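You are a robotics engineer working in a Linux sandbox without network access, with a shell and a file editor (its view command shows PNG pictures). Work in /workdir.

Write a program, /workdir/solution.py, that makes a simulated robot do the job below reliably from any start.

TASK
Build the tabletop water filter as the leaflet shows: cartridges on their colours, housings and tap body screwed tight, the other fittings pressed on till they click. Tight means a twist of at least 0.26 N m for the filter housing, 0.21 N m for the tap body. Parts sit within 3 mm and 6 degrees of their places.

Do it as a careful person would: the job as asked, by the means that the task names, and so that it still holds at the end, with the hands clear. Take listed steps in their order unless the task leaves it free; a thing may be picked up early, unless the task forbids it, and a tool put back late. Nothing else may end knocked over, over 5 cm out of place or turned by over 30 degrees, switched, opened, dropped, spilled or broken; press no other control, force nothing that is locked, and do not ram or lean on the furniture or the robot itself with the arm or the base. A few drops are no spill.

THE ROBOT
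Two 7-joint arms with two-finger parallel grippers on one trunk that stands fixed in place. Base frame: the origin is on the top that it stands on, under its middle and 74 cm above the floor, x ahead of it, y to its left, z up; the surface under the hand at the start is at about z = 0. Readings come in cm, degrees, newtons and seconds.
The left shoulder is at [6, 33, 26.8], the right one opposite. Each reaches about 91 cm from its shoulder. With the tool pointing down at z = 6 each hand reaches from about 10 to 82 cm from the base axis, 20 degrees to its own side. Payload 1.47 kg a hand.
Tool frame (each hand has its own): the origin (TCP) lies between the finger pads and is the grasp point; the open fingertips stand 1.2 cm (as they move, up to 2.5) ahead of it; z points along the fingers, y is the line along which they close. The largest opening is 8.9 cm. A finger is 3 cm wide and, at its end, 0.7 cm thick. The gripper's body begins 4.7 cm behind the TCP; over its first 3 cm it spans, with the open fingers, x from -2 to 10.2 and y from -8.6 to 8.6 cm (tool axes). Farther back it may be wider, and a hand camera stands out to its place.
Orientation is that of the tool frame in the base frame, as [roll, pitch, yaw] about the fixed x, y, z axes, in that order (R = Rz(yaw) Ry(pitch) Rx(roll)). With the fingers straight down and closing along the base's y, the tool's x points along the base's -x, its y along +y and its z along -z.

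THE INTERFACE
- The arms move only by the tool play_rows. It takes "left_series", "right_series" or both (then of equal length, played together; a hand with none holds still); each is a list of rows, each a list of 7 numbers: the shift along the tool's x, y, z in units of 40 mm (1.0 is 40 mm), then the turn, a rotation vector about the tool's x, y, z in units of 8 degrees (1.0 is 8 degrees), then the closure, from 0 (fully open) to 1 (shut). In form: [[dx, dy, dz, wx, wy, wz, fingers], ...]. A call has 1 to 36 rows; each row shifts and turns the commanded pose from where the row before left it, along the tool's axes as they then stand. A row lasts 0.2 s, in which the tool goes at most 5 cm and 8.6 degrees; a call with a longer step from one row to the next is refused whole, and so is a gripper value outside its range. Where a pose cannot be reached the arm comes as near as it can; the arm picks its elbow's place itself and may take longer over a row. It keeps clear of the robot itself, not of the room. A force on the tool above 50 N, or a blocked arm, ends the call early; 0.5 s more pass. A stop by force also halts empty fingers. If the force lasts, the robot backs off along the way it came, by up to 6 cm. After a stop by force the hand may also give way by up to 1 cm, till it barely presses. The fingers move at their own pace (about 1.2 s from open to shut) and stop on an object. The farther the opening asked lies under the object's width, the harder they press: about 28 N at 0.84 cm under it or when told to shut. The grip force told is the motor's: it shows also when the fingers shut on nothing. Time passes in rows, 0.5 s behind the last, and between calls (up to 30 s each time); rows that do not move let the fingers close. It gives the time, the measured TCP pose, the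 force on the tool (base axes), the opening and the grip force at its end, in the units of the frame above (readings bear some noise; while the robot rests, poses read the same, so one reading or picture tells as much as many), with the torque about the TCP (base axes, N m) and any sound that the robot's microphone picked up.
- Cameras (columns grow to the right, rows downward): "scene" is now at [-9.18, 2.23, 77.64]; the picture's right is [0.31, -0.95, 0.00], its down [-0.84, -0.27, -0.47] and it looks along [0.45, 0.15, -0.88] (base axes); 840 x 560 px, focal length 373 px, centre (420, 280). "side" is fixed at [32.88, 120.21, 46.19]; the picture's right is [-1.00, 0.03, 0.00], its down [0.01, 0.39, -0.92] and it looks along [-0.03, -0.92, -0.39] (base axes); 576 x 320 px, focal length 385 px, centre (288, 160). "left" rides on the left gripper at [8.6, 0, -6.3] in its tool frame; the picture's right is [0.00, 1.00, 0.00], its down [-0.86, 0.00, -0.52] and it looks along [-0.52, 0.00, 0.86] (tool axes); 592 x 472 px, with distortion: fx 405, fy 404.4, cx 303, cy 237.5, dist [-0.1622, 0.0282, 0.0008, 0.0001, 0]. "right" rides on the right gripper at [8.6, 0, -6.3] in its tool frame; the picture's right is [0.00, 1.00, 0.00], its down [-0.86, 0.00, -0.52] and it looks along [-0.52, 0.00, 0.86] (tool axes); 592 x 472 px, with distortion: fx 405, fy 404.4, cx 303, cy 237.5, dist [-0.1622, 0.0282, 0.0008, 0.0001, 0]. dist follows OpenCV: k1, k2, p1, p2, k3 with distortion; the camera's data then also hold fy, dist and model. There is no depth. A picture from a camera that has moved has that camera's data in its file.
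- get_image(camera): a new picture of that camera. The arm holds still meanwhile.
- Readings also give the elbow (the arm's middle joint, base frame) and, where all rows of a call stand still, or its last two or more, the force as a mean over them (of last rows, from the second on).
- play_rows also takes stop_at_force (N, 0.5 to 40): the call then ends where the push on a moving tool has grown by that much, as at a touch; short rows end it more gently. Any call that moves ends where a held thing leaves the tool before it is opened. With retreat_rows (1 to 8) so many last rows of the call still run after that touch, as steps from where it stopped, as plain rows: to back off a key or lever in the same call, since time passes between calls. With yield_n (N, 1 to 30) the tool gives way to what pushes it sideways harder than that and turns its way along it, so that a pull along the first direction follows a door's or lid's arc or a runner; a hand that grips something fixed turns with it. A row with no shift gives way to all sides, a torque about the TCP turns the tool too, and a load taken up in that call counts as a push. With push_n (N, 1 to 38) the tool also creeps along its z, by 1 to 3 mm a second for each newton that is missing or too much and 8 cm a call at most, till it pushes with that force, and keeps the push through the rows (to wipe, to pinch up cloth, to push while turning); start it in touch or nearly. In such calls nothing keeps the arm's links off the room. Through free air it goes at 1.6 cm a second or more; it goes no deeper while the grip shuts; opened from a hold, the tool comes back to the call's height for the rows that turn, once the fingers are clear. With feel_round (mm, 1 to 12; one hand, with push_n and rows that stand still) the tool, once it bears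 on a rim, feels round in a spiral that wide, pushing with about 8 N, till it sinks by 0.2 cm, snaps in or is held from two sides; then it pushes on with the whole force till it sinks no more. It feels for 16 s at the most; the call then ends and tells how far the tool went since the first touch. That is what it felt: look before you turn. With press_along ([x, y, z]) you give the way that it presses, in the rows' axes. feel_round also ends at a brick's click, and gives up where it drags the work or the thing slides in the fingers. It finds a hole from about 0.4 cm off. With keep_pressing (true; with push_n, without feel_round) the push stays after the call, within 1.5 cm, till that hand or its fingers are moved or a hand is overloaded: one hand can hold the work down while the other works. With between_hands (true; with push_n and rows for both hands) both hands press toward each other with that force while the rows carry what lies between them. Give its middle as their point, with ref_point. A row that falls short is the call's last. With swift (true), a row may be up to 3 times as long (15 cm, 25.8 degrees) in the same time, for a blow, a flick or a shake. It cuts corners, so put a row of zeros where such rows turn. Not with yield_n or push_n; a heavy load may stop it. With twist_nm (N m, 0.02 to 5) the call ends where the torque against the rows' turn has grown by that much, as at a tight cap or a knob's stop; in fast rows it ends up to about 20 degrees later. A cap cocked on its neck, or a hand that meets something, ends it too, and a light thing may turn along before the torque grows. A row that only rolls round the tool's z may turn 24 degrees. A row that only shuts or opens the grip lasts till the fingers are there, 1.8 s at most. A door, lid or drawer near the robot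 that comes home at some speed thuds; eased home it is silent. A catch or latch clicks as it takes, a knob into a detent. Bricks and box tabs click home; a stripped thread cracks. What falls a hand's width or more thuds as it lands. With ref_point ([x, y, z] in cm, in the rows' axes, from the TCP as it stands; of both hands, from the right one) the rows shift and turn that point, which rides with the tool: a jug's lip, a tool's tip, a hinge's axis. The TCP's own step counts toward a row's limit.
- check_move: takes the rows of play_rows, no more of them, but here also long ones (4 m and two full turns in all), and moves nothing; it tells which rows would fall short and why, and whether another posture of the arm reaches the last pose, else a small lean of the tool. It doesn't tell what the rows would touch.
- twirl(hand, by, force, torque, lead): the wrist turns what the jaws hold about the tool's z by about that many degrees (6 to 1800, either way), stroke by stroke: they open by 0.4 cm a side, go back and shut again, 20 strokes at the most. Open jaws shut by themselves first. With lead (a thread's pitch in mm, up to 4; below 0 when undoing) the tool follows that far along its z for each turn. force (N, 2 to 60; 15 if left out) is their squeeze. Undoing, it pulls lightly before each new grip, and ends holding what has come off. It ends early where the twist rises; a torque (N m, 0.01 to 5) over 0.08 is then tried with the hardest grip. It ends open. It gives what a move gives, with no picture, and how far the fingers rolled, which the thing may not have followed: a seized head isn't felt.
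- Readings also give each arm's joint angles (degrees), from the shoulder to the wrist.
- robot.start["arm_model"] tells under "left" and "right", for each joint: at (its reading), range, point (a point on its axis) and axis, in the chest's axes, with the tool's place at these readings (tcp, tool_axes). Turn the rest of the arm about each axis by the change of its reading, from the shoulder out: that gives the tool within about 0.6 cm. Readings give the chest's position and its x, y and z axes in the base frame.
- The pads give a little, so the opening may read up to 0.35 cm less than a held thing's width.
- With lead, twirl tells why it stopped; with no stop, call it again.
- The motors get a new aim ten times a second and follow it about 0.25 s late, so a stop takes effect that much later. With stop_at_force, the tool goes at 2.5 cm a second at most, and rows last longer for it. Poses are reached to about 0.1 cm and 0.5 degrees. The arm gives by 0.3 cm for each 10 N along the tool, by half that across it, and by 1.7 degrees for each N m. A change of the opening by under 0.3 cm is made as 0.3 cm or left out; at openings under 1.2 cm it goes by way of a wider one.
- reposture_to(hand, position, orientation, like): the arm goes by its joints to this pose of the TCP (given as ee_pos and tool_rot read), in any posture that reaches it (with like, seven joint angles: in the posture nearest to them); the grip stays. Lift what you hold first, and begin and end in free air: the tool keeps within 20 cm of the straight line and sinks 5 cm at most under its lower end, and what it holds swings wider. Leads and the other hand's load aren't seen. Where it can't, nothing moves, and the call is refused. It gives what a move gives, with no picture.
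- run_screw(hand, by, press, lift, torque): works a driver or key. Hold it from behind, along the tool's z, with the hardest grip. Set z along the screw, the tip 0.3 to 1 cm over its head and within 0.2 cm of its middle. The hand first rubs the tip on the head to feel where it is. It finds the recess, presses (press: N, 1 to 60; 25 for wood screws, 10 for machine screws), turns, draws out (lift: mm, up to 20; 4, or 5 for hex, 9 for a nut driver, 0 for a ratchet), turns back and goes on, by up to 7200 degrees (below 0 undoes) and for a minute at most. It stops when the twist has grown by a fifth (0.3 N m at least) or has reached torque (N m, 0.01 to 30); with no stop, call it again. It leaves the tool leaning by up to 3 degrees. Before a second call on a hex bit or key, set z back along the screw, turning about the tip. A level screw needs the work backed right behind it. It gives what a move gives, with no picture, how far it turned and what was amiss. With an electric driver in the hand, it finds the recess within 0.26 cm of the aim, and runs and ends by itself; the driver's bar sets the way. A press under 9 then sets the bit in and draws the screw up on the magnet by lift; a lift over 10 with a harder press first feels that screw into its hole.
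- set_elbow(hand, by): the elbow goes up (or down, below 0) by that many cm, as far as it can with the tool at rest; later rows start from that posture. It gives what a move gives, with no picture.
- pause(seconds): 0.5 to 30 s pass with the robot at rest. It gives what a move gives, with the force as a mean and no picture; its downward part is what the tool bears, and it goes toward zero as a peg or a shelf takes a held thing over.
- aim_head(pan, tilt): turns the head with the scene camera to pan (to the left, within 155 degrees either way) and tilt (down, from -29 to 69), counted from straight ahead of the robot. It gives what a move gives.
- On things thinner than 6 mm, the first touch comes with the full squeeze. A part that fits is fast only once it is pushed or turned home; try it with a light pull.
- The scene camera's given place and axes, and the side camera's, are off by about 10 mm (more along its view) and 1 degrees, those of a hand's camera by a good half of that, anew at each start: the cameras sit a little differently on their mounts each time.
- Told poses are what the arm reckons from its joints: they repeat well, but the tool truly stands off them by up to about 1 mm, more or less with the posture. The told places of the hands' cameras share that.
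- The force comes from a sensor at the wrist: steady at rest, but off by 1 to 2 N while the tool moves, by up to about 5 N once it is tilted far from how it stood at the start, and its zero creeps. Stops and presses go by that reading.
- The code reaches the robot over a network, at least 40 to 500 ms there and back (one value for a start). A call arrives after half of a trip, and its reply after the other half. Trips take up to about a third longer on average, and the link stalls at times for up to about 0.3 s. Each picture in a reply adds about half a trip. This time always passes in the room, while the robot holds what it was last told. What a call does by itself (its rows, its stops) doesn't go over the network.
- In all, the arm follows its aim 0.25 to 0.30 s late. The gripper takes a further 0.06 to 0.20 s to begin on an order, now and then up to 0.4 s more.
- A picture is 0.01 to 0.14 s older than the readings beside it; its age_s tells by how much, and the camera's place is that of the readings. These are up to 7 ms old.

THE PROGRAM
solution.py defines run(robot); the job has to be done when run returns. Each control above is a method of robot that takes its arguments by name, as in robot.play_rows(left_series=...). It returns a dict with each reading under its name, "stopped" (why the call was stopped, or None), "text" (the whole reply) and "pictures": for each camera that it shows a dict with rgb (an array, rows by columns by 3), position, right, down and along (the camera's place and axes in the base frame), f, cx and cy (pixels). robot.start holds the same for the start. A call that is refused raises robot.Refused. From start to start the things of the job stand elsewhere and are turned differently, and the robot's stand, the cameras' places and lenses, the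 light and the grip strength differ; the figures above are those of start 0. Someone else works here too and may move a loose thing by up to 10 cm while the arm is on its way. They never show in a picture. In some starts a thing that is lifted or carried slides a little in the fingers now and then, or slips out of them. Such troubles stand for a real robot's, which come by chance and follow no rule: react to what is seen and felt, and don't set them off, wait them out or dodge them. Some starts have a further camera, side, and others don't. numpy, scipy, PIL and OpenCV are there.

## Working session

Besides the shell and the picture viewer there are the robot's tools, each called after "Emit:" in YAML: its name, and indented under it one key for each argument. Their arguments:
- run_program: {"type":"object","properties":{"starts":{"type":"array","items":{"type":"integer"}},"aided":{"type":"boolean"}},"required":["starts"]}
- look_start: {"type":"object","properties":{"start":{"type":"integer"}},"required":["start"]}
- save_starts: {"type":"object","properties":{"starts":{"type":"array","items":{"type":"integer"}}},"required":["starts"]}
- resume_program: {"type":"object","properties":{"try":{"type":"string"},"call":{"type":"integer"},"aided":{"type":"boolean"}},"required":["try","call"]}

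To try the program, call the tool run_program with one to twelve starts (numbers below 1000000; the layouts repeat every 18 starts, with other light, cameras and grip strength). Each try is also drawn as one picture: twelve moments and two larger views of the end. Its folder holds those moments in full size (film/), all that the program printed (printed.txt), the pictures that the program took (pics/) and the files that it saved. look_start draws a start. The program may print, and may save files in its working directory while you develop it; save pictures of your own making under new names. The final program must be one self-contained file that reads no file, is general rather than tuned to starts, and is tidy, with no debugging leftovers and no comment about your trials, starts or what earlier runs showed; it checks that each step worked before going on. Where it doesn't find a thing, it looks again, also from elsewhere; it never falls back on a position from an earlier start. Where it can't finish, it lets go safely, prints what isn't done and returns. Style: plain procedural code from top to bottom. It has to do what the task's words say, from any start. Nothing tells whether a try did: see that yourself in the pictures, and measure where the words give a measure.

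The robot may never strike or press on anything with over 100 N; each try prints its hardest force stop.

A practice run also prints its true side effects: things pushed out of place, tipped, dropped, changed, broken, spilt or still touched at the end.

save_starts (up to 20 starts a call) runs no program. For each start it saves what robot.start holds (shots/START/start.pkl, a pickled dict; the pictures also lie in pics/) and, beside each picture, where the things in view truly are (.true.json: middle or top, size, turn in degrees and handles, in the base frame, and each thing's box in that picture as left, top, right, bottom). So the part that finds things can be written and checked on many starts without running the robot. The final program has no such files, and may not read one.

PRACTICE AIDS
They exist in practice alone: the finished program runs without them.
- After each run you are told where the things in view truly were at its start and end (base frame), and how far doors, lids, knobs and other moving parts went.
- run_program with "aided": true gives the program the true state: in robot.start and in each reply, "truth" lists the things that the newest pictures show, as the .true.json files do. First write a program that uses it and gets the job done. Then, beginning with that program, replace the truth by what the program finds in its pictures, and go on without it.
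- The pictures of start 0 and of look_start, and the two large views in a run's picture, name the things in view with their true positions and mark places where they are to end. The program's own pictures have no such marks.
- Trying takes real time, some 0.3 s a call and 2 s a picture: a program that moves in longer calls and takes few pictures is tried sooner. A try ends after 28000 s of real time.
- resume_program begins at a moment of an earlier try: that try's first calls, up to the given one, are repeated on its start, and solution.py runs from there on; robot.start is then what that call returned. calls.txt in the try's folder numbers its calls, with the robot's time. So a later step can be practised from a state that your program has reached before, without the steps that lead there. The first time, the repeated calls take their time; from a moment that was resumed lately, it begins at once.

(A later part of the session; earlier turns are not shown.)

```bash
cd /workdir && cat src/40_shapes.py src/50_see.py
```

```text
# ---------------------------------------------------------------- the shapes of things
# A solid is (colour, corner points, core line); a shape is a set of convex solids.

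def rod(colour, start, end, radius, end_radius=None, sides=36):
    start, end = np.array(start, float), np.array(end, float)
    axis = (end - start) / np.linalg.norm(end - start)
    across = np.cross(axis, (0, 1, 0) if abs(axis[1]) < 0.9 else (1, 0, 0))
    across /= np.linalg.norm(across)
    angles = np.arange(sides)[:, None] * 2 * np.pi / sides
    circle = np.cos(angles) * across + np.sin(angles) * np.cross(axis, across)
    return colour, np.vstack([start + radius * circle, end + (end_radius or radius) * circle]), (start, end)


def lathe(*sections, at=(0, 0)):
    """Upright round solids, each given as (colour, bottom, top, radius[, radius at the top])."""
    return [rod(colour, (*at, bottom), (*at, top), *radii) for colour, bottom, top, *radii in sections]


def block(colour, low, high):
    corners = np.array([(x, y, z) for x in (low[0], high[0]) for y in (low[1], high[1]) for z in (low[2], high[2])], float)
    middle, half = corners.mean(axis=0), np.ptp(corners, axis=0) / 2
    along = np.where(half == half.max(), half - np.median(half), 0)
    return colour, corners, (middle - along, middle + along)


def hoop(colour, inner, outer, bottom, top, at=(0, 0), count=12):
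    solids = []
    for k in range(count):
        rays = np.array([heading(360 * (k + part) / count) for part in np.linspace(0, 1, 4)])
        corners = np.vstack([rays * radius + (*at, z) for radius in (inner, outer) for z in (bottom, top)])
        solids.append((colour, corners, (corners[0], corners[3])))
    return solids


def frame(colour, length, width, wall, bottom, top, at=(0, 0)):
    (x, y), a, b = at, length / 2, width / 2
    return ([block(colour, (x - a, y + k, bottom), (x + a, y + k + wall, top)) for k in (-b, b - wall)]
            + [block(colour, (x + k, y - b, bottom), (x + k + wall, y + b, top)) for k in (-a, a - wall)])


def beneath(solid, depth):
    """The solid, to be drawn before whatever stands on it."""
    return solid[0], solid[1], (np.array([0.0, 0.0, -depth]), np.array([0.0, 0.0, -depth - 1]))


def shape(solids):
    points = np.vstack([solid[1] for solid in solids])
    ends = np.cumsum([len(solid[1]) for solid in solids])
    middle = (points.min(axis=0) + points.max(axis=0)) / 2
    return {"points": points, "spans": list(zip(np.r_[0, ends[:-1]], ends)), "middle": middle,
            "colours": [solid[0] for solid in solids], "cores": np.array([solid[2] for solid in solids], float),
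            "radius": np.linalg.norm(points - middle, axis=1).max()}


def cartridge_shape(colour, pleats):
    return shape(lathe(("hole", -0.01, 0, 0.65), (colour, 0, 1.6, 1.9), (pleats, 1.6, 7.6, 1.8),
                       (colour, 7.6, 9.2, 1.9), ("hole", 9.2, 9.21, 0.65)))


def elbow_shape(colour):
    return shape(lathe(("hole", -0.01, 0, 0.55), (colour, 0, 3.1, 0.9), (colour, 3.1, 3.4, 0.9, 0.65))
                 + [rod(colour, (0, -0.6, 2.5), (0, -1.9, 2.5), 0.7), rod("white", (0, -1.9, 2.5), (0, -2.2, 2.5), 0.6)])


def spout_shape():
    bend = [(3.35 - 3.35 * np.cos(a), 0, 7.0 + 3.35 * np.sin(a)) for a in np.radians(np.arange(0, 181, 15))]
    path = [(0, 0, 2.6)] + bend + [(6.7, 0, 6.15)]
    return shape(lathe(("chrome", 0, 2.2, 0.98), ("chrome", 2.2, 2.6, 0.98, 0.6))
                 + [rod("chrome", a, b, 0.6, sides=16) for a, b in zip(path, path[1:])]
                 + lathe(("black", 5.1, 6.15, 0.65), at=(6.7, 0)))


TOP, DECK = 3.8, 3.75  # heights of the base's marks and of its deck
SOCKETS = {"yellow": (-11.9, 3.3), "black": (-3.4, 3.3), "green": (5.1, 3.3)}
STUBS = {"red": (-13.9, -4.2), "orange": (-9.4, -4.2), "grey": (-4.4, -4.2), "blue": (0.6, -4.2), "pink": (12.93, 3.3)}
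STUD, WELL_FRAME = (5.6, -4.2), (12.3, -4.02)
PEGS = [(4.0, 8.45), (-9.0, 8.55), (-9.0, -0.4), (-9.55, -8.4), (-4.05, -8.4)]  # on the right tray; the first bears the spout


def base_marks():
    solids = []
    for colour, at in STUBS.items():
        solids += [beneath(lathe((colour, TOP, TOP + 0.02, 1.19), at=at)[0], 100)]
        solids += lathe(("white", TOP, TOP + 1.2, 0.5), ("white", TOP + 1.2, TOP + 1.32, 0.5, 0.4), at=at)
    for colour, (x, y) in SOCKETS.items():
        solids += [beneath(block(colour, (x - 2.98, -0.94, TOP), (x + 2.98, 0.14, TOP + 0.02)), 100),
                   beneath(lathe((colour, TOP, TOP + 0.05, 2.1), at=(x, y))[0], 100)]
        solids += hoop("white", 2.1, 2.34, TOP, TOP + 1.3, (x, y))
        solids += lathe((colour, TOP, TOP + 2.15, 0.6), (colour, TOP + 2.15, TOP + 2.35, 0.6, 0.4), at=(x, y))
    return (solids + lathe(("yellow", TOP, TOP + 1.55, 0.58), at=STUD)
            + frame("deck", 7.4, 6.4, 0.3, TOP, TOP + 0.5, WELL_FRAME))


def tray_shape(fittings):
    corners = np.array([(*(heading(a)[:2] * 1.3 + np.sign(heading(a)[:2]) * 11.35), z)
                        for a in np.arange(5, 360, 10) for z in (0, 0.5)])
    rim = [beneath(solid, 100) for solid in frame("tray", 25.1, 25.1, 0.4, 0.5, 0.8)]
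    return shape([beneath(("tray", corners, None), 200)] + rim + fittings)


def grid_shape(bottom):
    slits = [block("hole", (x - 0.19, -2.08, 1.41), (x + 0.19, 2.08, 1.42)) for x in 0.68 * np.arange(-3.5, 4)]
    plate = block("black", (-2.83, -2.36, bottom), (2.83, 2.36, 1.42))
    return shape([beneath(plate, 50)] + [beneath(slit, 25) for slit in slits]
                 + lathe(("black", 1.42, 2.62, 0.62), ("rim", 2.62, 2.63, 0.57), at=(2.06, 0)))


def finger_shape(width):
    tip, solids = fingertip(width) - 0.2, []
    for side in (-1, 1):
        for colour, back, thick, ahead in (("finger", 3.8, 0.72, 0), ("deck", 7.0, 1.1, 0.9), ("deck", 9.0, 3.5, 4.5)):
            inner, outer = sorted((side * width / 2, side * (width / 2 + thick)))
            solids.append(block(colour, (-1.45, inner, tip - back), (1.45, outer, tip - ahead)))
    return shape(solids)


SHAPES = {
    "base": shape([beneath(block("deck", (-16.4, -7.7, 0), (16.6, 7.3, DECK)), 200)] + base_marks()),
    "marks": shape(base_marks()),
    "socket": shape(lathe(("white", 0.4, 1.35, 2.3))),
    "ring tray": tray_shape([block("tray", (-11.8, y - 0.25, 0.5), (11.8, y + 0.25, 1.2)) for y in (-10.05, -7.65)]),
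    "peg tray": tray_shape([block("tray", (6.45, y - 0.25, 0.5), (11.05, y + 0.25, 1.2)) for y in (-9.7, -8.1)]
                           + lathe(("grey", 0.5, 5.55, 0.69), at=(10.7, 8.55))
                           + [lathe(("grey", 0.5, 1.55, 0.48), at=at)[0] for at in PEGS]),
    "ring": shape(hoop("red", 2.49, 2.8, 0, 0.42, count=24)),
    "yellow cartridge": cartridge_shape("yellow", "pleats"),
    "black cartridge": cartridge_shape("black", "black"),
    "green cartridge": cartridge_shape("green", "pleats"),
    "housing": shape(lathe(("blue", 0, 1.35, 2.78), ("clear", 1.35, 7.3, 2.7), ("blue", 7.3, 9.65, 2.8),
                           ("blue", 9.65, 10.2, 2.8, 2.1))),
    "drip well": shape(frame("grey", 6.54, 5.54, 0.3, 0, 1.56) + frame("rim", 6.55, 5.55, 0.19, 1.69, 1.74)
                       + [beneath(block("grey", (-3.27, -2.77, 0), (3.27, 2.77, 0.1)), 50)]),
    "tap washer": shape(lathe(("black", 0, 0.46, 1.9), ("black", 0.46, 0.6, 1.9, 1.76), ("face", 0.6, 0.61, 1.76),
                              ("bore", 0.61, 0.62, 0.66))),
    "mineral cartridge": shape(lathe(("hole", -0.01, 0, 0.52), ("pink", 0, 2.4, 1.6), ("white", 2.4, 6.4, 1.61),
                                     ("pink", 6.4, 7.8, 1.6), ("pink", 7.8, 8.4, 1.6, 1.07))),
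    "drip grid": grid_shape(0),
    "seated drip grid": grid_shape(1.4),
    "tap body": shape(lathe(("hole", -0.01, 0, 0.7), ("chrome", 0, 4.63, 1.4), ("chrome", 4.63, 5.0, 1.4, 1.07),
                            ("yellow", 5.0, 6.3, 0.5))),
    "flow knob": shape(lathe(("hole", -0.01, 0, 0.52), ("blue", 0, 1.95, 1.4), ("blue", 1.95, 2.24, 1.4, 1.12))),
    "gauge": shape(lathe(("hole", -0.01, 0, 0.52), ("yellow", 0, 1.8, 0.88), ("chrome", 1.8, 3.25, 2.0),
                         ("chrome", 3.25, 3.41, 2.0, 1.89), ("face", 3.41, 3.42, 1.89))),
    "orange elbow": elbow_shape("orange"),
    "red elbow": elbow_shape("red"),
    "spout": spout_shape(),
}

# ---------------------------------------------------------------- seeing

WIDTH, HEIGHT = 720, 560  # of a picture without its distortion
MOUNT = np.array([[0, -0.8558, -0.5173, 8.62], [1, 0, 0, 0], [0, -0.5173, 0.8558, -6.35], [0, 0, 0, 1]])

COLOURS = {  # hue, saturation, its spread along and across, brightness, its spread as a logarithm
    "red": (1, 0.62, 0.16, 0.06, 0.50, 0.6), "orange": (24, 0.80, 0.10, 0.05, 0.58, 0.6),
    "yellow": (43, 0.78, 0.14, 0.06, 0.52, 0.7), "green": (141, 0.54, 0.14, 0.07, 0.35, 0.8),
    "blue": (220, 0.65, 0.14, 0.06, 0.42, 0.8), "pink": (-21, 0.44, 0.09, 0.05, 0.52, 0.6),
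    "wood": (31, 0.46, 0.10, 0.04, 0.48, 0.5), "tray": (214, 0.14, 0.045, 0.035, 0.32, 0.4),
    "black": (20, 0.05, 0.14, 0.10, 0.12, 0.55), "grey": (20, 0.01, 0.06, 0.04, 0.33, 0.35),
    "white": (30, 0.04, 0.08, 0.05, 0.74, 0.28)}
WOOD = (1.3, 1.0, 0.685)  # red, green and blue of the table in white light
CONTRAST = {"black": -1, "hole": -1, "finger": -1, "white": 1, "rim": 1}  # darker or lighter than what is beside it


def colour_shares(pixels):
    """For pixels (..., 3), the chance of each of COLOURS (..., 11)."""
    red, green, blue = np.moveaxis(np.asarray(pixels, np.float32), -1, 0)[..., None]
    value = np.maximum(np.maximum(red, green), blue) + 3
    a, b = (red - (green + blue) / 2) / value, (green - blue) * 0.866 / value
    stretch = (value - 3 - np.minimum(np.minimum(red, green), blue)) / value / (np.hypot(a, b) + 1e-6)
    a, b = a * stretch, b * stretch
    hue, saturation, along, across, light, spread = np.array(list(COLOURS.values()), np.float32).T
    cos, sin = np.cos(np.radians(hue)), np.sin(np.radians(hue))
    miss = (((a * cos + b * sin - saturation) / along) ** 2 + ((b * cos - a * sin) / across) ** 2
            + ((np.log(value / 255) - np.log(light)) / spread) ** 2)
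    chance = (1 + miss / 8) ** -4
    return chance / (chance.sum(axis=-1, keepdims=True) + 0.02)


def make_view(hand, picture):
    lens = np.array([[picture["f"], 0, picture["cx"]], [0, picture["fy"], picture["cy"]], [0, 0, 1]])
    pinhole = np.array([[picture["f"], 0, WIDTH / 2], [0, picture["f"], HEIGHT / 2], [0, 0, 1]])
    x, y = cv2.initUndistortRectifyMap(lens, np.array(picture["dist"]), None, pinhole, (WIDTH, HEIGHT), cv2.CV_32FC1)
    rows, columns = picture["rgb"].shape[:2]
    image = cv2.GaussianBlur(cv2.remap(picture["rgb"], x, y, cv2.INTER_CUBIC, borderMode=cv2.BORDER_REPLICATE), (0, 0), 0.6)
    eye = shift(*picture["position"])
    eye[:3, :3] = Rotation.from_matrix(np.array([picture["right"], picture["down"], picture["along"]]).T).as_matrix()
    return {"hand": hand, "told": eye @ inverse(MOUNT), "read": read_pose(hand), "opening": opening(hand),
            "focal": picture["f"], "image": image, "filled": (x > 3) & (x < columns - 4) & (y > 3) & (y < rows - 4)}


def look(hand):
    view = make_view(hand, S["robot"].get_image(camera=hand)["pictures"][hand])
    S["views"] = S["views"][-19:] + [view]
    S["fine"][hand] = tool_of(view)
    return view


def tool_of(view):
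    """The tool's pose at a picture: the camera's told place is finer than the reading, but has a steady bias."""
    bias = S[view["hand"]]["bias"]
    pose = bias @ view["told"]
    pose[:3, 3] = view["told"][:3, 3] + bias[:3, 3]
    return pose


def camera(view):
    return tool_of(view) @ S[view["hand"]]["mount"]


def before(view, pose):
    """The pose in the camera's own frame."""
    return inverse(camera(view)) @ pose


def project(view, seen, points):
    """The pixels of a thing's points, given the thing's pose in the camera's frame."""
    points = carry(seen, points)
    return points[..., :2] / np.maximum(points[..., 2:], 0.5) * view["focal"] + (WIDTH / 2, HEIGHT / 2)


def on_level(view, pixels, height):
    """Where the pixels' rays meet a level plane."""
    eye = camera(view)
    rays = np.c_[(pixels - (WIDTH / 2, HEIGHT / 2)) / view["focal"], np.ones(len(pixels))] @ eye[:3, :3].T
    return eye[:3, 3] + rays * ((height - eye[2, 3]) / np.minimum(rays[:, 2:], -1e-3))


def pick(image, pixels):
    spots = np.round(pixels).astype(int)
    return image[np.clip(spots[..., 1], 0, image.shape[0] - 1), np.clip(spots[..., 0], 0, image.shape[1] - 1)]


def middle(form, pose):
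    return carry(pose, form["middle"])


def in_sight(view, form, pose):
    seen = before(view, pose)
    depth = middle(form, seen)[2]
    off = np.abs(project(view, seen, form["middle"]) - (WIDTH / 2, HEIGHT / 2)) - (WIDTH / 2, HEIGHT / 2)
    return depth > 2 and off.max() < form["radius"] * view["focal"] / depth


def paint(mask, view, form, seen, value):
    pixels = np.clip(project(view, seen, form["points"]), -3000, 3000).astype(np.int32)
    for first, last in form["spans"]:
        cv2.fillConvexPoly(mask, cv2.convexHull(pixels[first:last]), value)


def open_part(view, hiders=(), fingers=True):
    """The pixels that show neither the fingers nor any of the hiders (shape, pose)."""
    hidden = np.zeros((HEIGHT, WIDTH), np.uint8)
    if fingers:
        paint(hidden, view, finger_shape(view["opening"]), inverse(S[view["hand"]]["mount"]), 1)
        hidden = cv2.dilate(hidden, np.ones((S[view["hand"]]["finger margin"],) * 2, np.uint8))
    for form, pose in hiders:
        if in_sight(view, form, pose):
            paint(hidden, view, form, before(view, pose), 1)
    return view["filled"] & (cv2.dilate(hidden, np.ones((5, 5), np.uint8)) == 0)


def outline(view, form, seen, most=300):
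    """Points on a shape's visible edges, their outward normals in the picture and the colours inside of them."""
    pixels = np.clip(project(view, seen, form["points"]), -3000, 3000).astype(np.float32)
    eye, start, run = inverse(seen)[:3, 3], form["cores"][:, 0], form["cores"][:, 1] - form["cores"][:, 0]
    part = np.clip(((eye - start) * run).sum(axis=1) / ((run ** 2).sum(axis=1) + 1e-9), 0.002, 0.998)
    distance = np.linalg.norm(start + part[:, None] * run - eye, axis=1)
    labels, sides = np.zeros((HEIGHT, WIDTH), np.uint8), []
    for k in np.argsort(-distance):
        first, last = form["spans"][k]
        hull = cv2.convexHull(pixels[first:last], returnPoints=False).ravel() + first
        cv2.fillConvexPoly(labels, (pixels[hull] * 16).astype(np.int32), int(k + 1), shift=4)
        sides.append((hull, np.append(hull[1:], hull[0]), np.full(len(hull), k)))
    tail, head, solid = np.hstack(sides)
    step = pixels[head] - pixels[tail]
    length = np.linalg.norm(step, axis=1) + 1e-6
    total = np.cumsum(length)
    along = np.arange(0, total[-1], max(1.5, total[-1] / 12 / most))
    side = np.searchsorted(total, along)
    part = (1 - (total[side] - along) / length[side])[:, None]
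    normals = step[side, ::-1] * (1, -1) / length[side, None]
    spots, solid = pixels[tail[side]] + part * step[side], solid[side]
    colours = np.array([""] + form["colours"])
    inner, outer = pick(labels, spots - 1.4 * normals), pick(labels, spots + 1.8 * normals)
    keep = np.flatnonzero((inner == solid + 1) & (colours[inner] != colours[outer]) & (colours[inner] != "deck")
                          & (np.r_[np.inf, distance][outer] > distance[solid]) & pick(view["filled"], spots))
    keep = keep[np.linspace(0, len(keep) - 1, min(most, len(keep))).astype(int)]
    points = form["points"][tail[side]] * (1 - part) + form["points"][head[side]] * part
    return points[keep], normals[keep], colours[inner[keep]]


def edges(view, spots, normals, colours, reach):
    """Along each normal: where edges lie and how well each suits the colour inside of it."""
    steps = np.arange(-reach - 2, reach + 2.5)
    lines = (spots[:, None] + steps[:, None] * normals[:, None]).astype(np.float32)
    beside = (normals[:, None, ::-1] * (0.8, -0.8)).astype(np.float32)
    samples = sum(cv2.remap(view["image"], lines + k * beside, None, cv2.INTER_LINEAR).astype(np.float32)
                  for k in (-1, 1)) * (0.5 / S[view["hand"]]["white"])
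    slope = np.linalg.norm(samples[:, 2:] - samples[:, :-2], axis=2)
    left, peak, right = slope[:, :-2], slope[:, 1:-1], slope[:, 2:]
    offsets = steps[2:-2] + np.clip(0.5 * (left - right) / np.minimum(left - 2 * peak + right, -1e-6), -0.5, 0.5)
    light = samples.mean(axis=2)
    sharp = (peak / (light[:, 2:-2] + 30) / 0.16) ** 2
    contrast = np.array([CONTRAST.get(colour, 0) for colour in colours])[:, None]
    suits = np.where(contrast * (light[:, :-4] - light[:, 4:]) < 0, 0.1, 1.0)
    for k, colour in enumerate(list(COLOURS)[:6]):
        rows = colours == colour
        if rows.any():
            share = colour_shares(samples[rows])[..., k]
            suits[rows] = np.clip(0.25 + 2 * (share[:, :-4] - share[:, 4:]), 0.1, 1)
    return offsets, ((peak >= left) & (peak > right)) * suits * sharp / (1 + sharp)


def align(items, slack, reaches):
    """Finds the changes that lay shapes on the pictures' edges.

    An item is (view, mask, shape, a function from the changes to the shape's pose in the camera's frame).
    Returns the changes, their spread, and for each item how many points were seen and how many lie on an edge.
    """
    change, stiffness = np.zeros(len(slack)), np.diag(np.asarray(slack, float) ** -2)
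    spread, tally = np.array(slack, float), np.zeros((len(items), 2))
    for reach in reaches:
        found = []
        for k, (view, mask, form, seen) in enumerate(items):
            points, normals, colours = outline(view, form, seen(change), 500 if form["radius"] > 10 else 250)
            spots = project(view, seen(change), points)
            keep = pick(mask, spots)
            if keep.sum() > 5:
                points, normals, spots = points[keep], normals[keep], spots[keep]
                moves = [((project(view, seen(change + 1e-3 * step), points) - spots) * normals).sum(axis=1) / 1e-3
                         for step in np.eye(len(slack))]
                found.append((np.array(moves).T, *edges(view, spots, normals, colours[keep], reach), np.full(len(spots), k)))
        if not found:
            break
        moves, offsets, strengths, owner = (np.concatenate(column) for column in zip(*found))
        step = np.zeros(len(slack))
        for blur in np.geomspace(reach * 0.6, max(0.7, reach * 0.2), 7):
            pull = strengths * np.exp(-0.5 * ((offsets - (moves @ step)[:, None]) / blur) ** 2)
            total = pull.sum(axis=1)
            weighted = moves.T * (total / (total + 0.2) / blur ** 2 / 8)
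            aim = (pull * offsets).sum(axis=1) / (total + 1e-9)
            step = np.linalg.solve(weighted @ moves + stiffness, weighted @ aim - stiffness @ change)
        change = change + step
        spread = np.sqrt(np.diag(np.linalg.inv(weighted @ moves + stiffness)))
        support = (strengths * np.exp(-0.5 * (offsets - (moves @ step)[:, None]) ** 2 / 1.2 ** 2)).max(axis=1)
        tally = np.array([np.bincount(owner, weights, len(items)) for weights in (None, support)]).T
    return change, spread, tally


def refine(sights, form, pose, axes, slack, reaches=(8, 4, 2)):
    """Fits one thing to the (view, mask) sights; slack is its freedom along and about the given axes.

    Returns the pose, the share of its outline that lies on edges, and the spread of the result.
    """
    def changed(change):
        return nudged(axes, change) @ inverse(axes) @ pose

    items = [(view, mask, form, lambda change, back=inverse(camera(view)): back @ changed(change)) for view, mask in sights]
    change, spread, tally = align(items, slack, reaches)
    return changed(change), tally[:, 1].sum() / (tally[:, 0].sum() + 15), spread


def learn_cast(hand, views, spots, colour):
    """Finds the colour cast of a hand's camera from spots of a known colour, if enough of them are well exposed."""
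    pixels = np.vstack([pick(view["image"], shown[pick(open_part(view), shown)]) + 1.0
                        for view in views for shown in [project(view, before(view, np.eye(4)), spots)]])
    casts = pixels / pixels[:, 1:2] / colour
    good = (np.abs(np.log(casts / S[hand]["white"])).max(axis=1) < 0.25) & (pixels.max(axis=1) < 245)
    if good.sum() > 30:
        S[hand]["white"] = np.median(casts[good], axis=0).astype(np.float32)
        for view in views:
            view.pop("shares", None)


def mount_by_fingers(views):
    """A first guess of the camera's mount, from where the fingers show; they alone are dark in all pictures."""
    plain = {**views[-1], "image": np.max([view["image"] for view in views], axis=0)}
    form, guesses, across = finger_shape(plain["opening"]), [], np.linspace(-1.2, 1.2, 5)
    for offset in product(across, across, (-1.5, 0, 1.5)):
        def seen(change, start=MOUNT @ shift(*offset)):
            return inverse(nudged(np.eye(4), change) @ start)

        change, _, tally = align([(plain, plain["filled"], form, seen)], [1] * 3 + [0.01] * 3, (30, 15, 8, 4))
        guesses.append((tally[0, 1] / (tally[0, 0] + 15), inverse(seen(change))))
    return max(guesses, key=lambda guess: guess[0])[1]


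def fit_mount(views, mount, base, slack, reaches):
    """Fits the camera's mount and the base together; returns both, and the quality of the base's fit."""
    def changed(change):
        return nudged(np.eye(4), change[:6]) @ mount

    bases = [(view, open_part(view), SHAPES["base"],
              lambda change, pose=tool_of(view): inverse(pose @ changed(change)) @ nudged(base, change[6:]))
             for view in views if in_sight(view, SHAPES["base"], base)]
    fingers = [(view, view["filled"], finger_shape(view["opening"]), lambda change: inverse(changed(change)))
               for view in views[-4:]]
    change, _, tally = align(bases + fingers, slack, reaches)
    return changed(change), nudged(base, change[6:]), tally[:len(bases), 1].sum() / (tally[:len(bases), 0].sum() + 15)


def calibrate(hand, views, base):
    """Finds how the camera sits on the hand from pictures of the fingers and of the base; returns the base's pose."""
    S[hand]["bias"] = nudged(np.eye(4), np.median(
        [np.r_[view["read"][:3, 3] - view["told"][:3, 3], turn_vector(view["read"] @ inverse(view["told"]))]
         for view in views], axis=0))
    guess, fits = mount_by_fingers(views), []
    for offset in sorted(product((0, -1.2, 1.2, -2.4, 2.4), repeat=2), key=np.linalg.norm):
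        *rough, _ = fit_mount(views, guess, shift(*offset, 0) @ base,
                              [0.3, 0.3, 0.3, 1, 1, 0.01, 0.8, 0.8, 0.05, 0.05, 0.05, 3], (22, 14, 10, 8, 6))
        fits.append(fit_mount(views, *rough, [0.3, 0.3, 0.3, 1, 1, 0.6, 0.3, 0.3, 0.05, 0.05, 0.05, 1], (6, 4, 4, 2, 2)))
        if fits[-1][2] > 0.57:
            break
    S[hand]["mount"], base, quality = max(fits, key=lambda fit: fit[2])
    S[hand]["finger margin"] = 9
    return base, quality
```

```bash
cd /workdir && cat src/60_find.py src/65_room.py src/75_survey.py
```

```text
# ---------------------------------------------------------------- finding things

def resting(kind, tilt, spin=0):
    """A thing's rest on the ground, spun about its own axis and then tipped over toward +x."""
    pose = turn((0, 1, 0), tilt) @ turn(UP, spin)
    return shift(*-middle(SHAPES[kind], pose)[:2], -lowest(kind, pose)) @ pose


def lowest(kind, pose):
    return carry(pose, SHAPES[kind]["points"])[:, 2].min()


STANDING, LYING, ELBOW_LYING = [(0, 0)], [(90, 0)], [(90, 6), (90, 174)]
LOOKS = {  # a telling colour, where on the thing it is, the size of that patch, and the rests as tilt and spin
    "base": ("green", (*SOCKETS["green"], TOP), 1.2, STANDING),
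    "housing": ("blue", (0, 0, 9), 1.5, STANDING + LYING),
    "green cartridge": ("green", (0, 0, 8.6), 1.0, STANDING + LYING),
    "yellow cartridge": ("yellow", (0, 0, 8.6), 1.0, STANDING + LYING),
    "mineral cartridge": ("pink", (0, 0, 7.4), 0.8, STANDING + LYING),
    "ring": ("red", (0, 0, 0.2), 2.1, STANDING),
    "red elbow": ("red", (0, 0, 2), 0.7, STANDING + ELBOW_LYING),
    "orange elbow": ("orange", (0, 0, 2), 0.7, STANDING + ELBOW_LYING),
    "flow knob": ("blue", (0, 0, 1.8), 0.8, STANDING),
    "gauge": ("white", (0, 0, 3.4), 1.0, STANDING),
    "drip grid": ("black", (0, 0, 1.4), 1.5, STANDING),
    "black cartridge": ("black", (0, 0, 7), 1.2, STANDING + LYING),
    "tap washer": ("black", (0, 0, 0.5), 1.0, STANDING),
    "tap body": ("yellow", (0, 0, 5.7), 0.4, STANDING + LYING),
    "drip well": ("grey", (0, 0, 1.0), 2.0, STANDING),
    "spout": ("black", (6.7, 0, 5.6), 0.5, [(93, 91), (93, -91)]),
}
FALLEN = {  # the same for further rests that a fall may leave
    "housing": ("blue", (0, 0, 0.7), 1.5, [(180, 0)]),
    "mineral cartridge": ("pink", (0, 0, 1), 0.8, [(180, 0)]),
    "flow knob": ("blue", (0, 0, 1.1), 0.8, LYING + [(180, 0)]),
    "gauge": ("yellow", (0, 0, 0.8), 0.5, LYING + [(58, 0), (180, 0)]),
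    "red elbow": ("red", (0, 0, 1), 0.7, [(180, 0)]),
    "orange elbow": ("orange", (0, 0, 1), 0.7, [(180, 0)]),
}
GROUNDS = {"ring": 1.0, "tap washer": 1.0, "base": 0.0}  # first guesses of the height at which things rest
FLAT = {"base", "ring tray", "peg tray"}  # other things stand on these
ROUND = {"housing", "green cartridge", "yellow cartridge", "black cartridge", "mineral cartridge", "ring",
         "flow knob", "gauge", "tap washer", "tap body"}


def upright(pose):
    return pose[2, 2] > 0.9


def share_map(view, colour):
    """The chance of a colour all over the picture, at half its size."""
    if "shares" not in view:
        small = cv2.resize(view["image"], (WIDTH // 2, HEIGHT // 2), interpolation=cv2.INTER_AREA)
        small = np.minimum(small / S[view["hand"]]["white"], 255).astype(int) // 4
        codes, where = np.unique(small @ (4096, 64, 1), return_inverse=True)
        table = colour_shares(np.stack([codes // 4096, codes // 64 % 64, codes % 64], axis=1) * 4 + 2)
        view["shares"] = (table * 255).astype(np.uint8), where.reshape(small.shape[:2]).astype(np.uint16)
    table, where = view["shares"]
    return table[where, list(COLOURS).index(colour)] / np.float32(255)


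def hiders(view, kind, pose, things):
    """Those of the things that are nearer to the camera than this one."""
    eye = camera(view)[:3, 3]
    distance = np.linalg.norm(middle(SHAPES[kind], pose) - eye)
    return [(SHAPES[thing["kind"]], thing["pose"]) for thing in things if thing["kind"] not in FLAT
            and (kind in FLAT or np.linalg.norm(middle(SHAPES[thing["kind"]], thing["pose"]) - eye) < distance)]


def edge_maps(view, low, high):
    """For a window of the picture: the strength of its edges in eight directions."""
    window = view["image"][low[1]:high[1], low[0]:high[0]].astype(np.float32)
    dx, dy = (cv2.Sobel(window, -1, *order, scale=0.25) for order in ((1, 0), (0, 1)))
    xx, xy, yy = ((a * b).sum(axis=2) for a, b in ((dx, dx), (dx, dy), (dy, dy)))
    sharp = (xx + yy) / ((window.mean(axis=2) + 30) * 0.16) ** 2
    strength = sharp / (1 + sharp)
    return np.array([cv2.dilate(strength * ((c * c * xx + 2 * c * s * xy + s * s * yy) / (xx + yy + 1e-3)) ** 6, None)
                     for c, s, _ in map(heading, np.arange(8) * 22.5)], np.float32)


def slide(view, mask, form, poses, reach):
    """Slides each pose's outline over the picture by up to reach pixels; returns the best score and pose of each."""
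    outlines = []
    for pose in poses:
        points, normals, colours = outline(view, form, before(view, pose), 110)
        outlines.append((project(view, before(view, pose), points), normals, colours))
    every = np.vstack([spots for spots, _, _ in outlines])
    if len(every) < 20:
        return []
    low, high = (every.min(axis=0) - reach - 6).astype(int), (every.max(axis=0) + reach + 7).astype(int)
    inner_low, inner_high = np.maximum(low, 0), np.minimum(high, (WIDTH, HEIGHT))
    window = np.s_[inner_low[1]:inner_high[1], inner_low[0]:inner_high[0]]
    border = [(inner_low[k] - low[k], high[k] - inner_high[k]) for k in (1, 0)]
    strengths = np.pad(edge_maps(view, inner_low, inner_high) * mask[window], [(0, 0)] + border)
    shown = np.pad(mask[window], border).ravel()
    names = [colour for colour in set(form["colours"]) if colour in COLOURS]
    shares = np.array([np.pad(cv2.resize(share_map(view, colour), (WIDTH, HEIGHT))[window], border) for colour in names]
                      + [np.full(strengths.shape[1:], 0.4, np.float32)]).ravel()
    stride, size, wide = max(2, int(reach / 14)), shown.size, strengths.shape[2]
    moves = np.stack(np.meshgrid(*[np.arange(-int(reach), int(reach) + 1, stride)] * 2), axis=-1).reshape(-1, 2)
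    results = []
    for pose, (spots, normals, colours) in zip(poses, outlines):
        on, inside = ((np.round(spots - low - k * normals).astype(int) @ (1, wide))[:, None] + moves @ (1, wide) for k in (0, 2))
        direction = np.round(np.arctan2(normals[:, 1], normals[:, 0]) * 8 / np.pi).astype(int) % 8
        layer = np.array([names.index(colour) if colour in names else len(names) for colour in colours], int)
        suits = np.minimum(0.15 + 1.5 * shares[inside + size * layer[:, None]], 1)
        scores = (strengths.ravel()[on + size * direction[:, None]] * suits).sum(axis=0) / (
            0.7 * shown[on].sum(axis=0) + 0.3 * len(spots) + 5)
        centre = middle(form, pose)
        pixel = project(view, before(view, pose), form["middle"]) + moves[scores.argmax()]
        results.append((scores.max(), shift(*(on_level(view, pixel[None], centre[2])[0] - centre)) @ pose))
    return results


def settle(kind, pose, views, others, reaches=(6, 3, 2), rise=0.5, lean=0.3):
    """Fits a resting thing to all views that show it; returns its pose, the fit's quality and its spread."""
    form = SHAPES[kind]
    sights = [(view, open_part(view, hiders(view, kind, pose, others))) for view in views if in_sight(view, form, pose)]
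    return refine(sights, form, pose, shift(*middle(form, pose)), [1, 1, rise, lean, lean, 10], reaches)


def best_variant(kind, pose, views, others, reaches=(6, 3, 2), rise=0.5, lean=0.3):
    """Fits a thing, also in those poses that are easily mistaken for this one; returns the best quality and pose."""
    variants, centre = [pose], shift(*middle(SHAPES[kind], pose))
    if kind == "drip grid" or kind in ROUND and not upright(pose):
        variants.append(centre @ turn(UP, 180) @ inverse(centre) @ pose)
    if kind.endswith("elbow") and not upright(pose):
        variants += [pose @ turn(UP, roll) for roll in (-25, 25)]
    if kind == "drip grid":
        variants += [variant @ shift(slot, 0, 0) for variant in variants for slot in (-0.68, 0.68)]
    fits = [settle(kind, variant, views, others, reaches, rise, lean) for variant in variants]
    pose, quality, _ = max(fits, key=lambda fit: fit[1] * (1.03 if fit is fits[0] else 1))
    return quality, pose


def patches(colour, size, view, mask):
    """Where the picture shows patches of a colour of about that size: (strength, pixel) pairs."""
    blur = size * view["focal"] / 2 / (camera(view)[2, 3] * 1.1)
    share = cv2.GaussianBlur(share_map(view, colour) * mask[::2, ::2], (0, 0), blur)
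    span = 2 * int(blur) + 3
    rows, columns = np.nonzero((share >= cv2.dilate(share, np.ones((span, span), np.uint8))) & (share > 0.025))
    return [(share[row, column], np.array([column, row]) * 2.0) for row, column in zip(rows, columns)]


def search(kind, looks, views, others, count=1, deck=False):
    """Looks for things of a kind that are not among the others, with deck also on the base: (quality, pose) pairs."""
    form, (colour, key, size, rests) = SHAPES[kind], looks
    known = [(SHAPES["marks" if deck and thing["kind"] == "base" else thing["kind"]], thing["pose"])
             for thing in others if thing["kind"] not in TRAYS]
    leads = []
    for view in views:
        for strength, pixel in patches(colour, size, view, open_part(view, known)):
            if any(on_ground(S["table"], on_level(view, pixel[None], height)[0]) for height in (1, key[2])):
                leads.append((strength / (1 + np.linalg.norm(pixel - (WIDTH / 2, HEIGHT / 2)) / 600), view, pixel))
    found, heights = [], height_map(others)
    for _, view, pixel in sorted(leads, key=lambda lead: -lead[0])[:14 * count * (1 + deck)]:
        sure = [{"kind": kind, "pose": pose} for quality, pose in found if quality > 0.55]
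        if len(sure) >= count:
            break
        if not pick(open_part(view, [(form, thing["pose"]) for thing in sure], False), pixel):
            continue
        results = []
        for (tilt, spin), ground in product(rests, [GROUNDS.get(kind, 0.25), DECK][:1 + deck]):
            step = 360 if kind in ROUND and tilt % 180 == 0 else 6 if kind == "base" else 12
            poses = [placed(0, 0, ground, yaw) @ resting(kind, tilt, spin) for yaw in range(0, 360, step)]
            spot = on_level(view, pixel[None], carry(poses[0], np.array(key))[2])[0]
            if ground < DECK or DECK in supports(kind, spot):
                poses = [shift(*(spot - carry(pose, np.array(key)))) @ pose for pose in poses]
                reach = (1.2 + 1.2 * size) * view["focal"] / np.linalg.norm(spot - camera(view)[:3, 3])
                mask = open_part(view, hiders(view, kind, poses[0], others + sure))
                results += sorted(slide(view, mask, form, poses, reach), key=lambda result: -result[0])[:2]
        for score, pose in sorted(results, key=lambda result: -result[0])[:3]:
            if score > 0.22:
                pose = settle(kind, pose, [view], others + sure, (5, 3), 0.01)[0]
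                quality, pose = best_variant(kind, pose, views, others + sure, lean=6 if deck else 0.3)
                if on_ground(S["table"], middle(form, pose)):
                    sunk = np.mean(heights[cells(carry(pose, form["points"]))] > lowest(kind, pose) + 1)
                    found.append((quality * (0.7 if deck and sunk > 0.2 else 1), pose))
        found = best_apart(form, found)
    return found[:count]


def best_apart(form, found):
    """The finds from best to worst, without those that overlap a better one."""
    kept = []
    for quality, pose in sorted(found, key=lambda find: -find[0]):
        if all(np.linalg.norm(middle(form, pose) - middle(form, other)) > 4.5 for _, other in kept):
            kept.append((quality, pose))
    return kept

# ---------------------------------------------------------------- the room

GROUND = np.stack([*np.meshgrid(*(MAP_CORNER[k] + CELL * (np.arange(0, MAP_SHAPE[k], 2) + 1) for k in (0, 1)), indexing="ij"),
                   np.zeros((MAP_SHAPE[0] // 2, MAP_SHAPE[1] // 2))], axis=-1)  # the table's plane, every half cm
TRAYS = ("ring tray", "peg tray")
FEET = ((0, 0), (6, 33), (6, -33))


def ground_share(views, colour):
    """For each spot of GROUND: the chance that one of the views shows this colour there."""
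    share = np.zeros(GROUND.shape[:2], np.float32)
    for view in views:
        seen = before(view, np.eye(4))
        pixels = project(view, seen, GROUND)
        shown = pick(open_part(view), pixels) & (carry(seen, GROUND)[..., 2] > 5)
        share = np.maximum(share, shown * pick(share_map(view, colour), pixels / 2))
    return share


def best_match(values, inside, around, allowed):
    """The spot of GROUND, and its score, where values are high within one pattern and low within the other."""
    score = cv2.filter2D(values, -1, (inside / inside.sum() - around / around.sum()).astype(np.float32))
    score[~allowed] = -1
    return score.max(), GROUND[np.unravel_index(score.argmax(), score.shape)]


def learn_room(views, base):
    """Finds the table, the leaflet and the trays."""
    wood, grey = ground_share(views, "wood"), ground_share(views, "tray")
    x, y = GROUND[..., 0], GROUND[..., 1]
    _, labels, stats, _ = cv2.connectedComponentsWithStats(
        cv2.morphologyEx((wood > 0.7).astype(np.uint8), cv2.MORPH_OPEN, np.ones((5, 5), np.uint8)))
    top = labels == 1 + stats[1:, cv2.CC_STAT_AREA].argmax()
    rows, columns = np.flatnonzero(top.sum(axis=1) > 100), np.flatnonzero(top.sum(axis=0) > 40)
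    near, far, right, left = x[rows[0], 0], x[rows[-1], 0], y[0, columns[0]], y[0, columns[-1]]
    beyond = np.max([near - x, x - far, right - y, y - left], axis=0)
    table = beyond < 0

    u, v = np.meshgrid(np.arange(-25, 25.1, 0.5), np.arange(-25, 25.1, 0.5), indexing="ij")
    foot = (u > 0) & (u < 16) & (np.abs(v) < 21)
    _, (front, centre, _) = best_match(1 - wood, foot, (u > -2) & (u < 16) & (np.abs(v) < 23) & ~foot, table & (x > 40))
    leaflet = (x > front - 0.3) & (np.abs(y - centre) < 21.4)
    heights = np.where(leaflet, np.clip(0.6 + 1.45 * (x - front), 0, 29), 0)
    heights[(y > left + 10) | (y < right - 10)] = 15
    heights[x > max(far, front + 19) + 2] = 200
    feet = np.min([np.hypot(x - a, y - b) for a, b in FEET], axis=0) < 6.5
    heights[feet] = 1.5
    S["furniture"] = cv2.resize(heights.astype(np.float32), MAP_SHAPE[::-1], interpolation=cv2.INTER_NEAREST)
    S["table"], S["bare"] = (beyond < 3) & ~leaflet & ~feet, top & table

    for kind, side in zip(TRAYS, (1, -1)):
        finds = []
        for yaw in range(-20, 21, 4):
            (cos, sin, _), allowed = heading(yaw), table & (side * (y - base[1, 3]) > 15)
            size = np.maximum(np.abs(cos * u + sin * v), np.abs(cos * v - sin * u))
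            score, spot = best_match(grey - wood, size < 12.6, (size > 12.7) & (size < 14.5), allowed)
            finds.append((score, placed(*spot, yaw - 90)))
        pose = settle(kind, max(finds, key=lambda find: find[0])[1], views, [], (12, 8, 4, 2), 0.01, 0.01)[0]
        S["things"].append({"kind": kind, "pose": pose})


def on_ground(mask, point):
    row, column = cells(point)
    return mask[row // 2, column // 2]


def stamp(heights, form, pose):
    """Raises the height map to hold a thing."""
    points = carry(pose, form["points"])
    spots = ((points[:, 1::-1] - MAP_CORNER[::-1]) / CELL - 0.5)
    low = np.clip(spots.min(axis=0).astype(int) - 1, 0, None)
    window = heights[low[1]:int(spots[:, 1].max()) + 3, low[0]:int(spots[:, 0].max()) + 3]
    layers = []
    for first, last in form["spans"]:
        z = points[first:last, 2]
        levels = np.linspace(z.min(), z.max(), 2 if upright(pose) else 9)
        layers += [(top, spots[first:last][z >= bottom] - low) for bottom, top in zip(levels, levels[1:])]
    patch = np.zeros(window.shape, np.float32)
    for top, corners in sorted(layers, key=lambda layer: layer[0]):
        cv2.fillConvexPoly(patch, cv2.convexHull(np.round(corners * 16).astype(np.int32)), float(top), shift=4)
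    np.maximum(window, patch, out=window)


def height_map(things):
    heights = S["furniture"].copy()
    for thing in things:
        stamp(heights, SHAPES[thing["kind"]], thing["pose"])
    return heights


def map_room(things):
    """The height map of the room with these things in it, as it is and with wider and wider margins."""
    heights = height_map(things)
    wide = widened(heights, 2)
    return {"exact": heights, "tight": widened(heights, 0.25), "near": widened(heights, 0.5),
            "roomy": widened(heights, 1.0), "wide": wide, "widest": widened(wide, 3)}


def others_than(thing):
    return [other for other in S["things"] if other is not thing]


def supports(kind, point):
    """The heights at which a thing may rest above a point."""
    heights = [0.0]
    for thing in S["things"]:
        x, y, _ = np.abs(carry(inverse(thing["pose"]), point))
        if thing["kind"] in TRAYS and max(x, y) < 12.6:
            heights = [0.5, 1.2] if kind in ("ring", "tap washer") else [0.5]
        if thing["kind"] == "base" and x < 16.5 and y < 7.5:
            return [DECK]
    return heights


def at_rest(kind, pose):
    """A fitted pose made level, and set down on what is under it, where it is nearly so."""
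    centre = middle(SHAPES[kind], pose)
    if abs(pose[2, 2]) > np.cos(np.radians(4)):
        level = turn(UP, bearing(pose[:3, 0])) @ turn((1, 0, 0), 0 if upright(pose) else 180)
    elif abs(pose[2, 2]) < 0.07 and kind in ROUND:
        level = turn(UP, bearing(pose[:3, 2])) @ turn((0, 1, 0), 90)
    else:
        level = pose
    pose = shift(*(centre - middle(SHAPES[kind], level))) @ level
    sink = min((lowest(kind, pose) - height for height in supports(kind, centre)), key=abs)
    return raised(pose, -sink) if abs(sink) < 0.45 else pose

# ---------------------------------------------------------------- taking stock

COUNTS = {kind: 3 if kind in ("ring", "housing") else 1 for kind in LOOKS if kind != "base"}
FAIR, GOOD = 0.36, 0.47  # the least quality of a fit that counts as a find, and that ends a search early


def lookout(hand, around, distance=40, height=40, tilt=18):
    return from_polar(hand, [SIDE[hand] * around, distance, height, 0, 0, 0]) @ turn((0, 1, 0), tilt)


def lookouts():
    """Two rounds of further (hand, pose) places from which the table is seen."""
    return [[(hand, lookout(hand, around, distance, height, tilt)) for hand in HANDS for around in arounds]
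            for arounds, distance, height, tilt in (((-40, 0, 40, 80), 48, 30, 10), ((-70, -20, 20, 60, 120), 32, 28, 0))]


def visit(hand, pose):
    """The picture from a place, in a list that is empty if the hand cannot get there."""
    with suppress(Trouble):
        travel(hand, pose)
        return [look(hand)]
    return []


def look_aside(hand, point):
    """A picture of a point with the tool swung round it, in a list that is empty if there is no room for that."""
    poses = (about(point, angle) @ tool(hand) for angle in (75, -75, 45, -45))
    pose = next((pose for pose in poses if free_way(hand, pose, MARGINS[:2])), None)
    return [] if pose is None else visit(hand, pose)


def views_of(hand):
    return [view for view in S["views"] if view["hand"] == hand]


def spout_on_peg(views):
    """The quality and pose of the spout where it stands on its tray."""
    tray = next(thing for thing in S["things"] if thing["kind"] == "peg tray")
    pose, quality, _ = settle("spout", tray["pose"] @ shift(*PEGS[0], 0.5), views, [], (12, 8, 4, 2), 0.01)
    return 1.2 * quality, pose


def find_missing(views, fallen, least):
    """Looks in the views for the things whose places are not known; returns the kinds that are still missing."""
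    for kind, count in COUNTS.items():
        lacking = count - sum(thing["kind"] == kind for thing in S["things"])
        if lacking:
            finds = [spout_on_peg(views)] if kind == "spout" else []
            for table in (LOOKS, FALLEN)[:1 + fallen] if fallen or kind != "spout" else ():
                finds += search(kind, table[kind], views, S["things"], lacking, fallen) if kind in table else []
            note("finds", kind, [(quality, middle(SHAPES[kind], pose), pose[2, 2]) for quality, pose in finds]) if fallen else None
            S["things"] += [{"kind": kind, "pose": at_rest(kind, pose)}
                            for quality, pose in best_apart(SHAPES[kind], finds)[:lacking] if quality > least]
    return [kind for kind, count in COUNTS.items() if sum(thing["kind"] == kind for thing in S["things"]) < count]


def survey():
    """Looks over the table, calibrates both hand cameras on the base, and finds the things."""
    x = GROUND[..., 0].astype(np.float32)
    S["table"] = (x > -10) & (x < 75)
    S["furniture"] = cv2.resize(np.where(x > 74, 200, np.clip((x - 45) * 1.45, 0, 29)), MAP_SHAPE[::-1])
    S["room"] = map_room([])
    for hand, around in (("right", 110), ("left", -55), ("left", 0), ("left", 55), ("left", 110),
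                         ("right", -55), ("right", 0), ("right", 55)):
        visit(hand, lookout(hand, around))
    for hand in HANDS:
        learn_cast(hand, views_of(hand), GROUND[(np.abs(x - 28) < 22) & (np.abs(GROUND[..., 1]) < 40)], WOOD)
    finds = search("base", LOOKS["base"], S["views"], [])
    for places in lookouts():
        finds = finds or search("base", LOOKS["base"], look_from(places), [])
    if not finds:
        raise Trouble("the filter's base was not found")
    base = placed(*finds[0][1][:2, 3], 0, bearing(finds[0][1][:3, 0]))
    for hand in ("right", "left"):
        for yaw in (-110, 0, 110):
            visit(hand, pointing_down((*base[:2, 3], 21), bearing(base[:3, 3] - S[hand]["points"][1]) + yaw))
        base, quality = calibrate(hand, views_of(hand), base)
        learn_cast(hand, views_of(hand), carry(base, np.linspace((-15, -2, TOP), (5, -2, TOP), 40)), 1)
        note("calibrated", hand, quality, finds[0][0])
        visit(hand, lookout(hand, 50, 50, 40, 8))
        park(hand)
    S["base"] = {"kind": "base", "pose": base}
    S["things"] = [S["base"]]
    learn_room(S["views"], base)
    find_missing(S["views"], False, FAIR)


def look_from(places):
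    """Takes a picture from each (hand, pose) that can be reached."""
    views = []
    for hand, pose in places:
        make_room(hand)
        S[hand]["grip"] = FULL_OPEN
        views += visit(hand, pose) if free_way(hand, pose, MARGINS[:1]) else []
    return views


def over(hand, point, yaw):
    """A place from which the hand's camera looks down on a point; yaw counts from the arm's own direction."""
    place = polar(hand, pointing_down(point + 4 * heading(bearing(point - S[hand]["points"][1]) + yaw), 0))
    return hand, from_polar(hand, [place[0], np.clip(place[1], 30, 62), 25, 0, 0, yaw])


def seek(kind, hand=None, point=None):
    """Looks for a missing thing: round the point where it was last, then all over the table from two heights."""
    S["searches"] += 1
    S["room"], views, rounds = map_room(S["things"]), [], lookouts()
    if hand:
        rounds = [[over(hand, point, yaw) for yaw in (-50, 50)],
                  [over(hand, point + 10 * heading(yaw), yaw - 120) for yaw in (0, 120, 240)]] + rounds
    for places in rounds:
        views += look_from(places)
        if kind not in find_missing(views, True, FAIR if places is rounds[-1] else GOOD):
            return
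```

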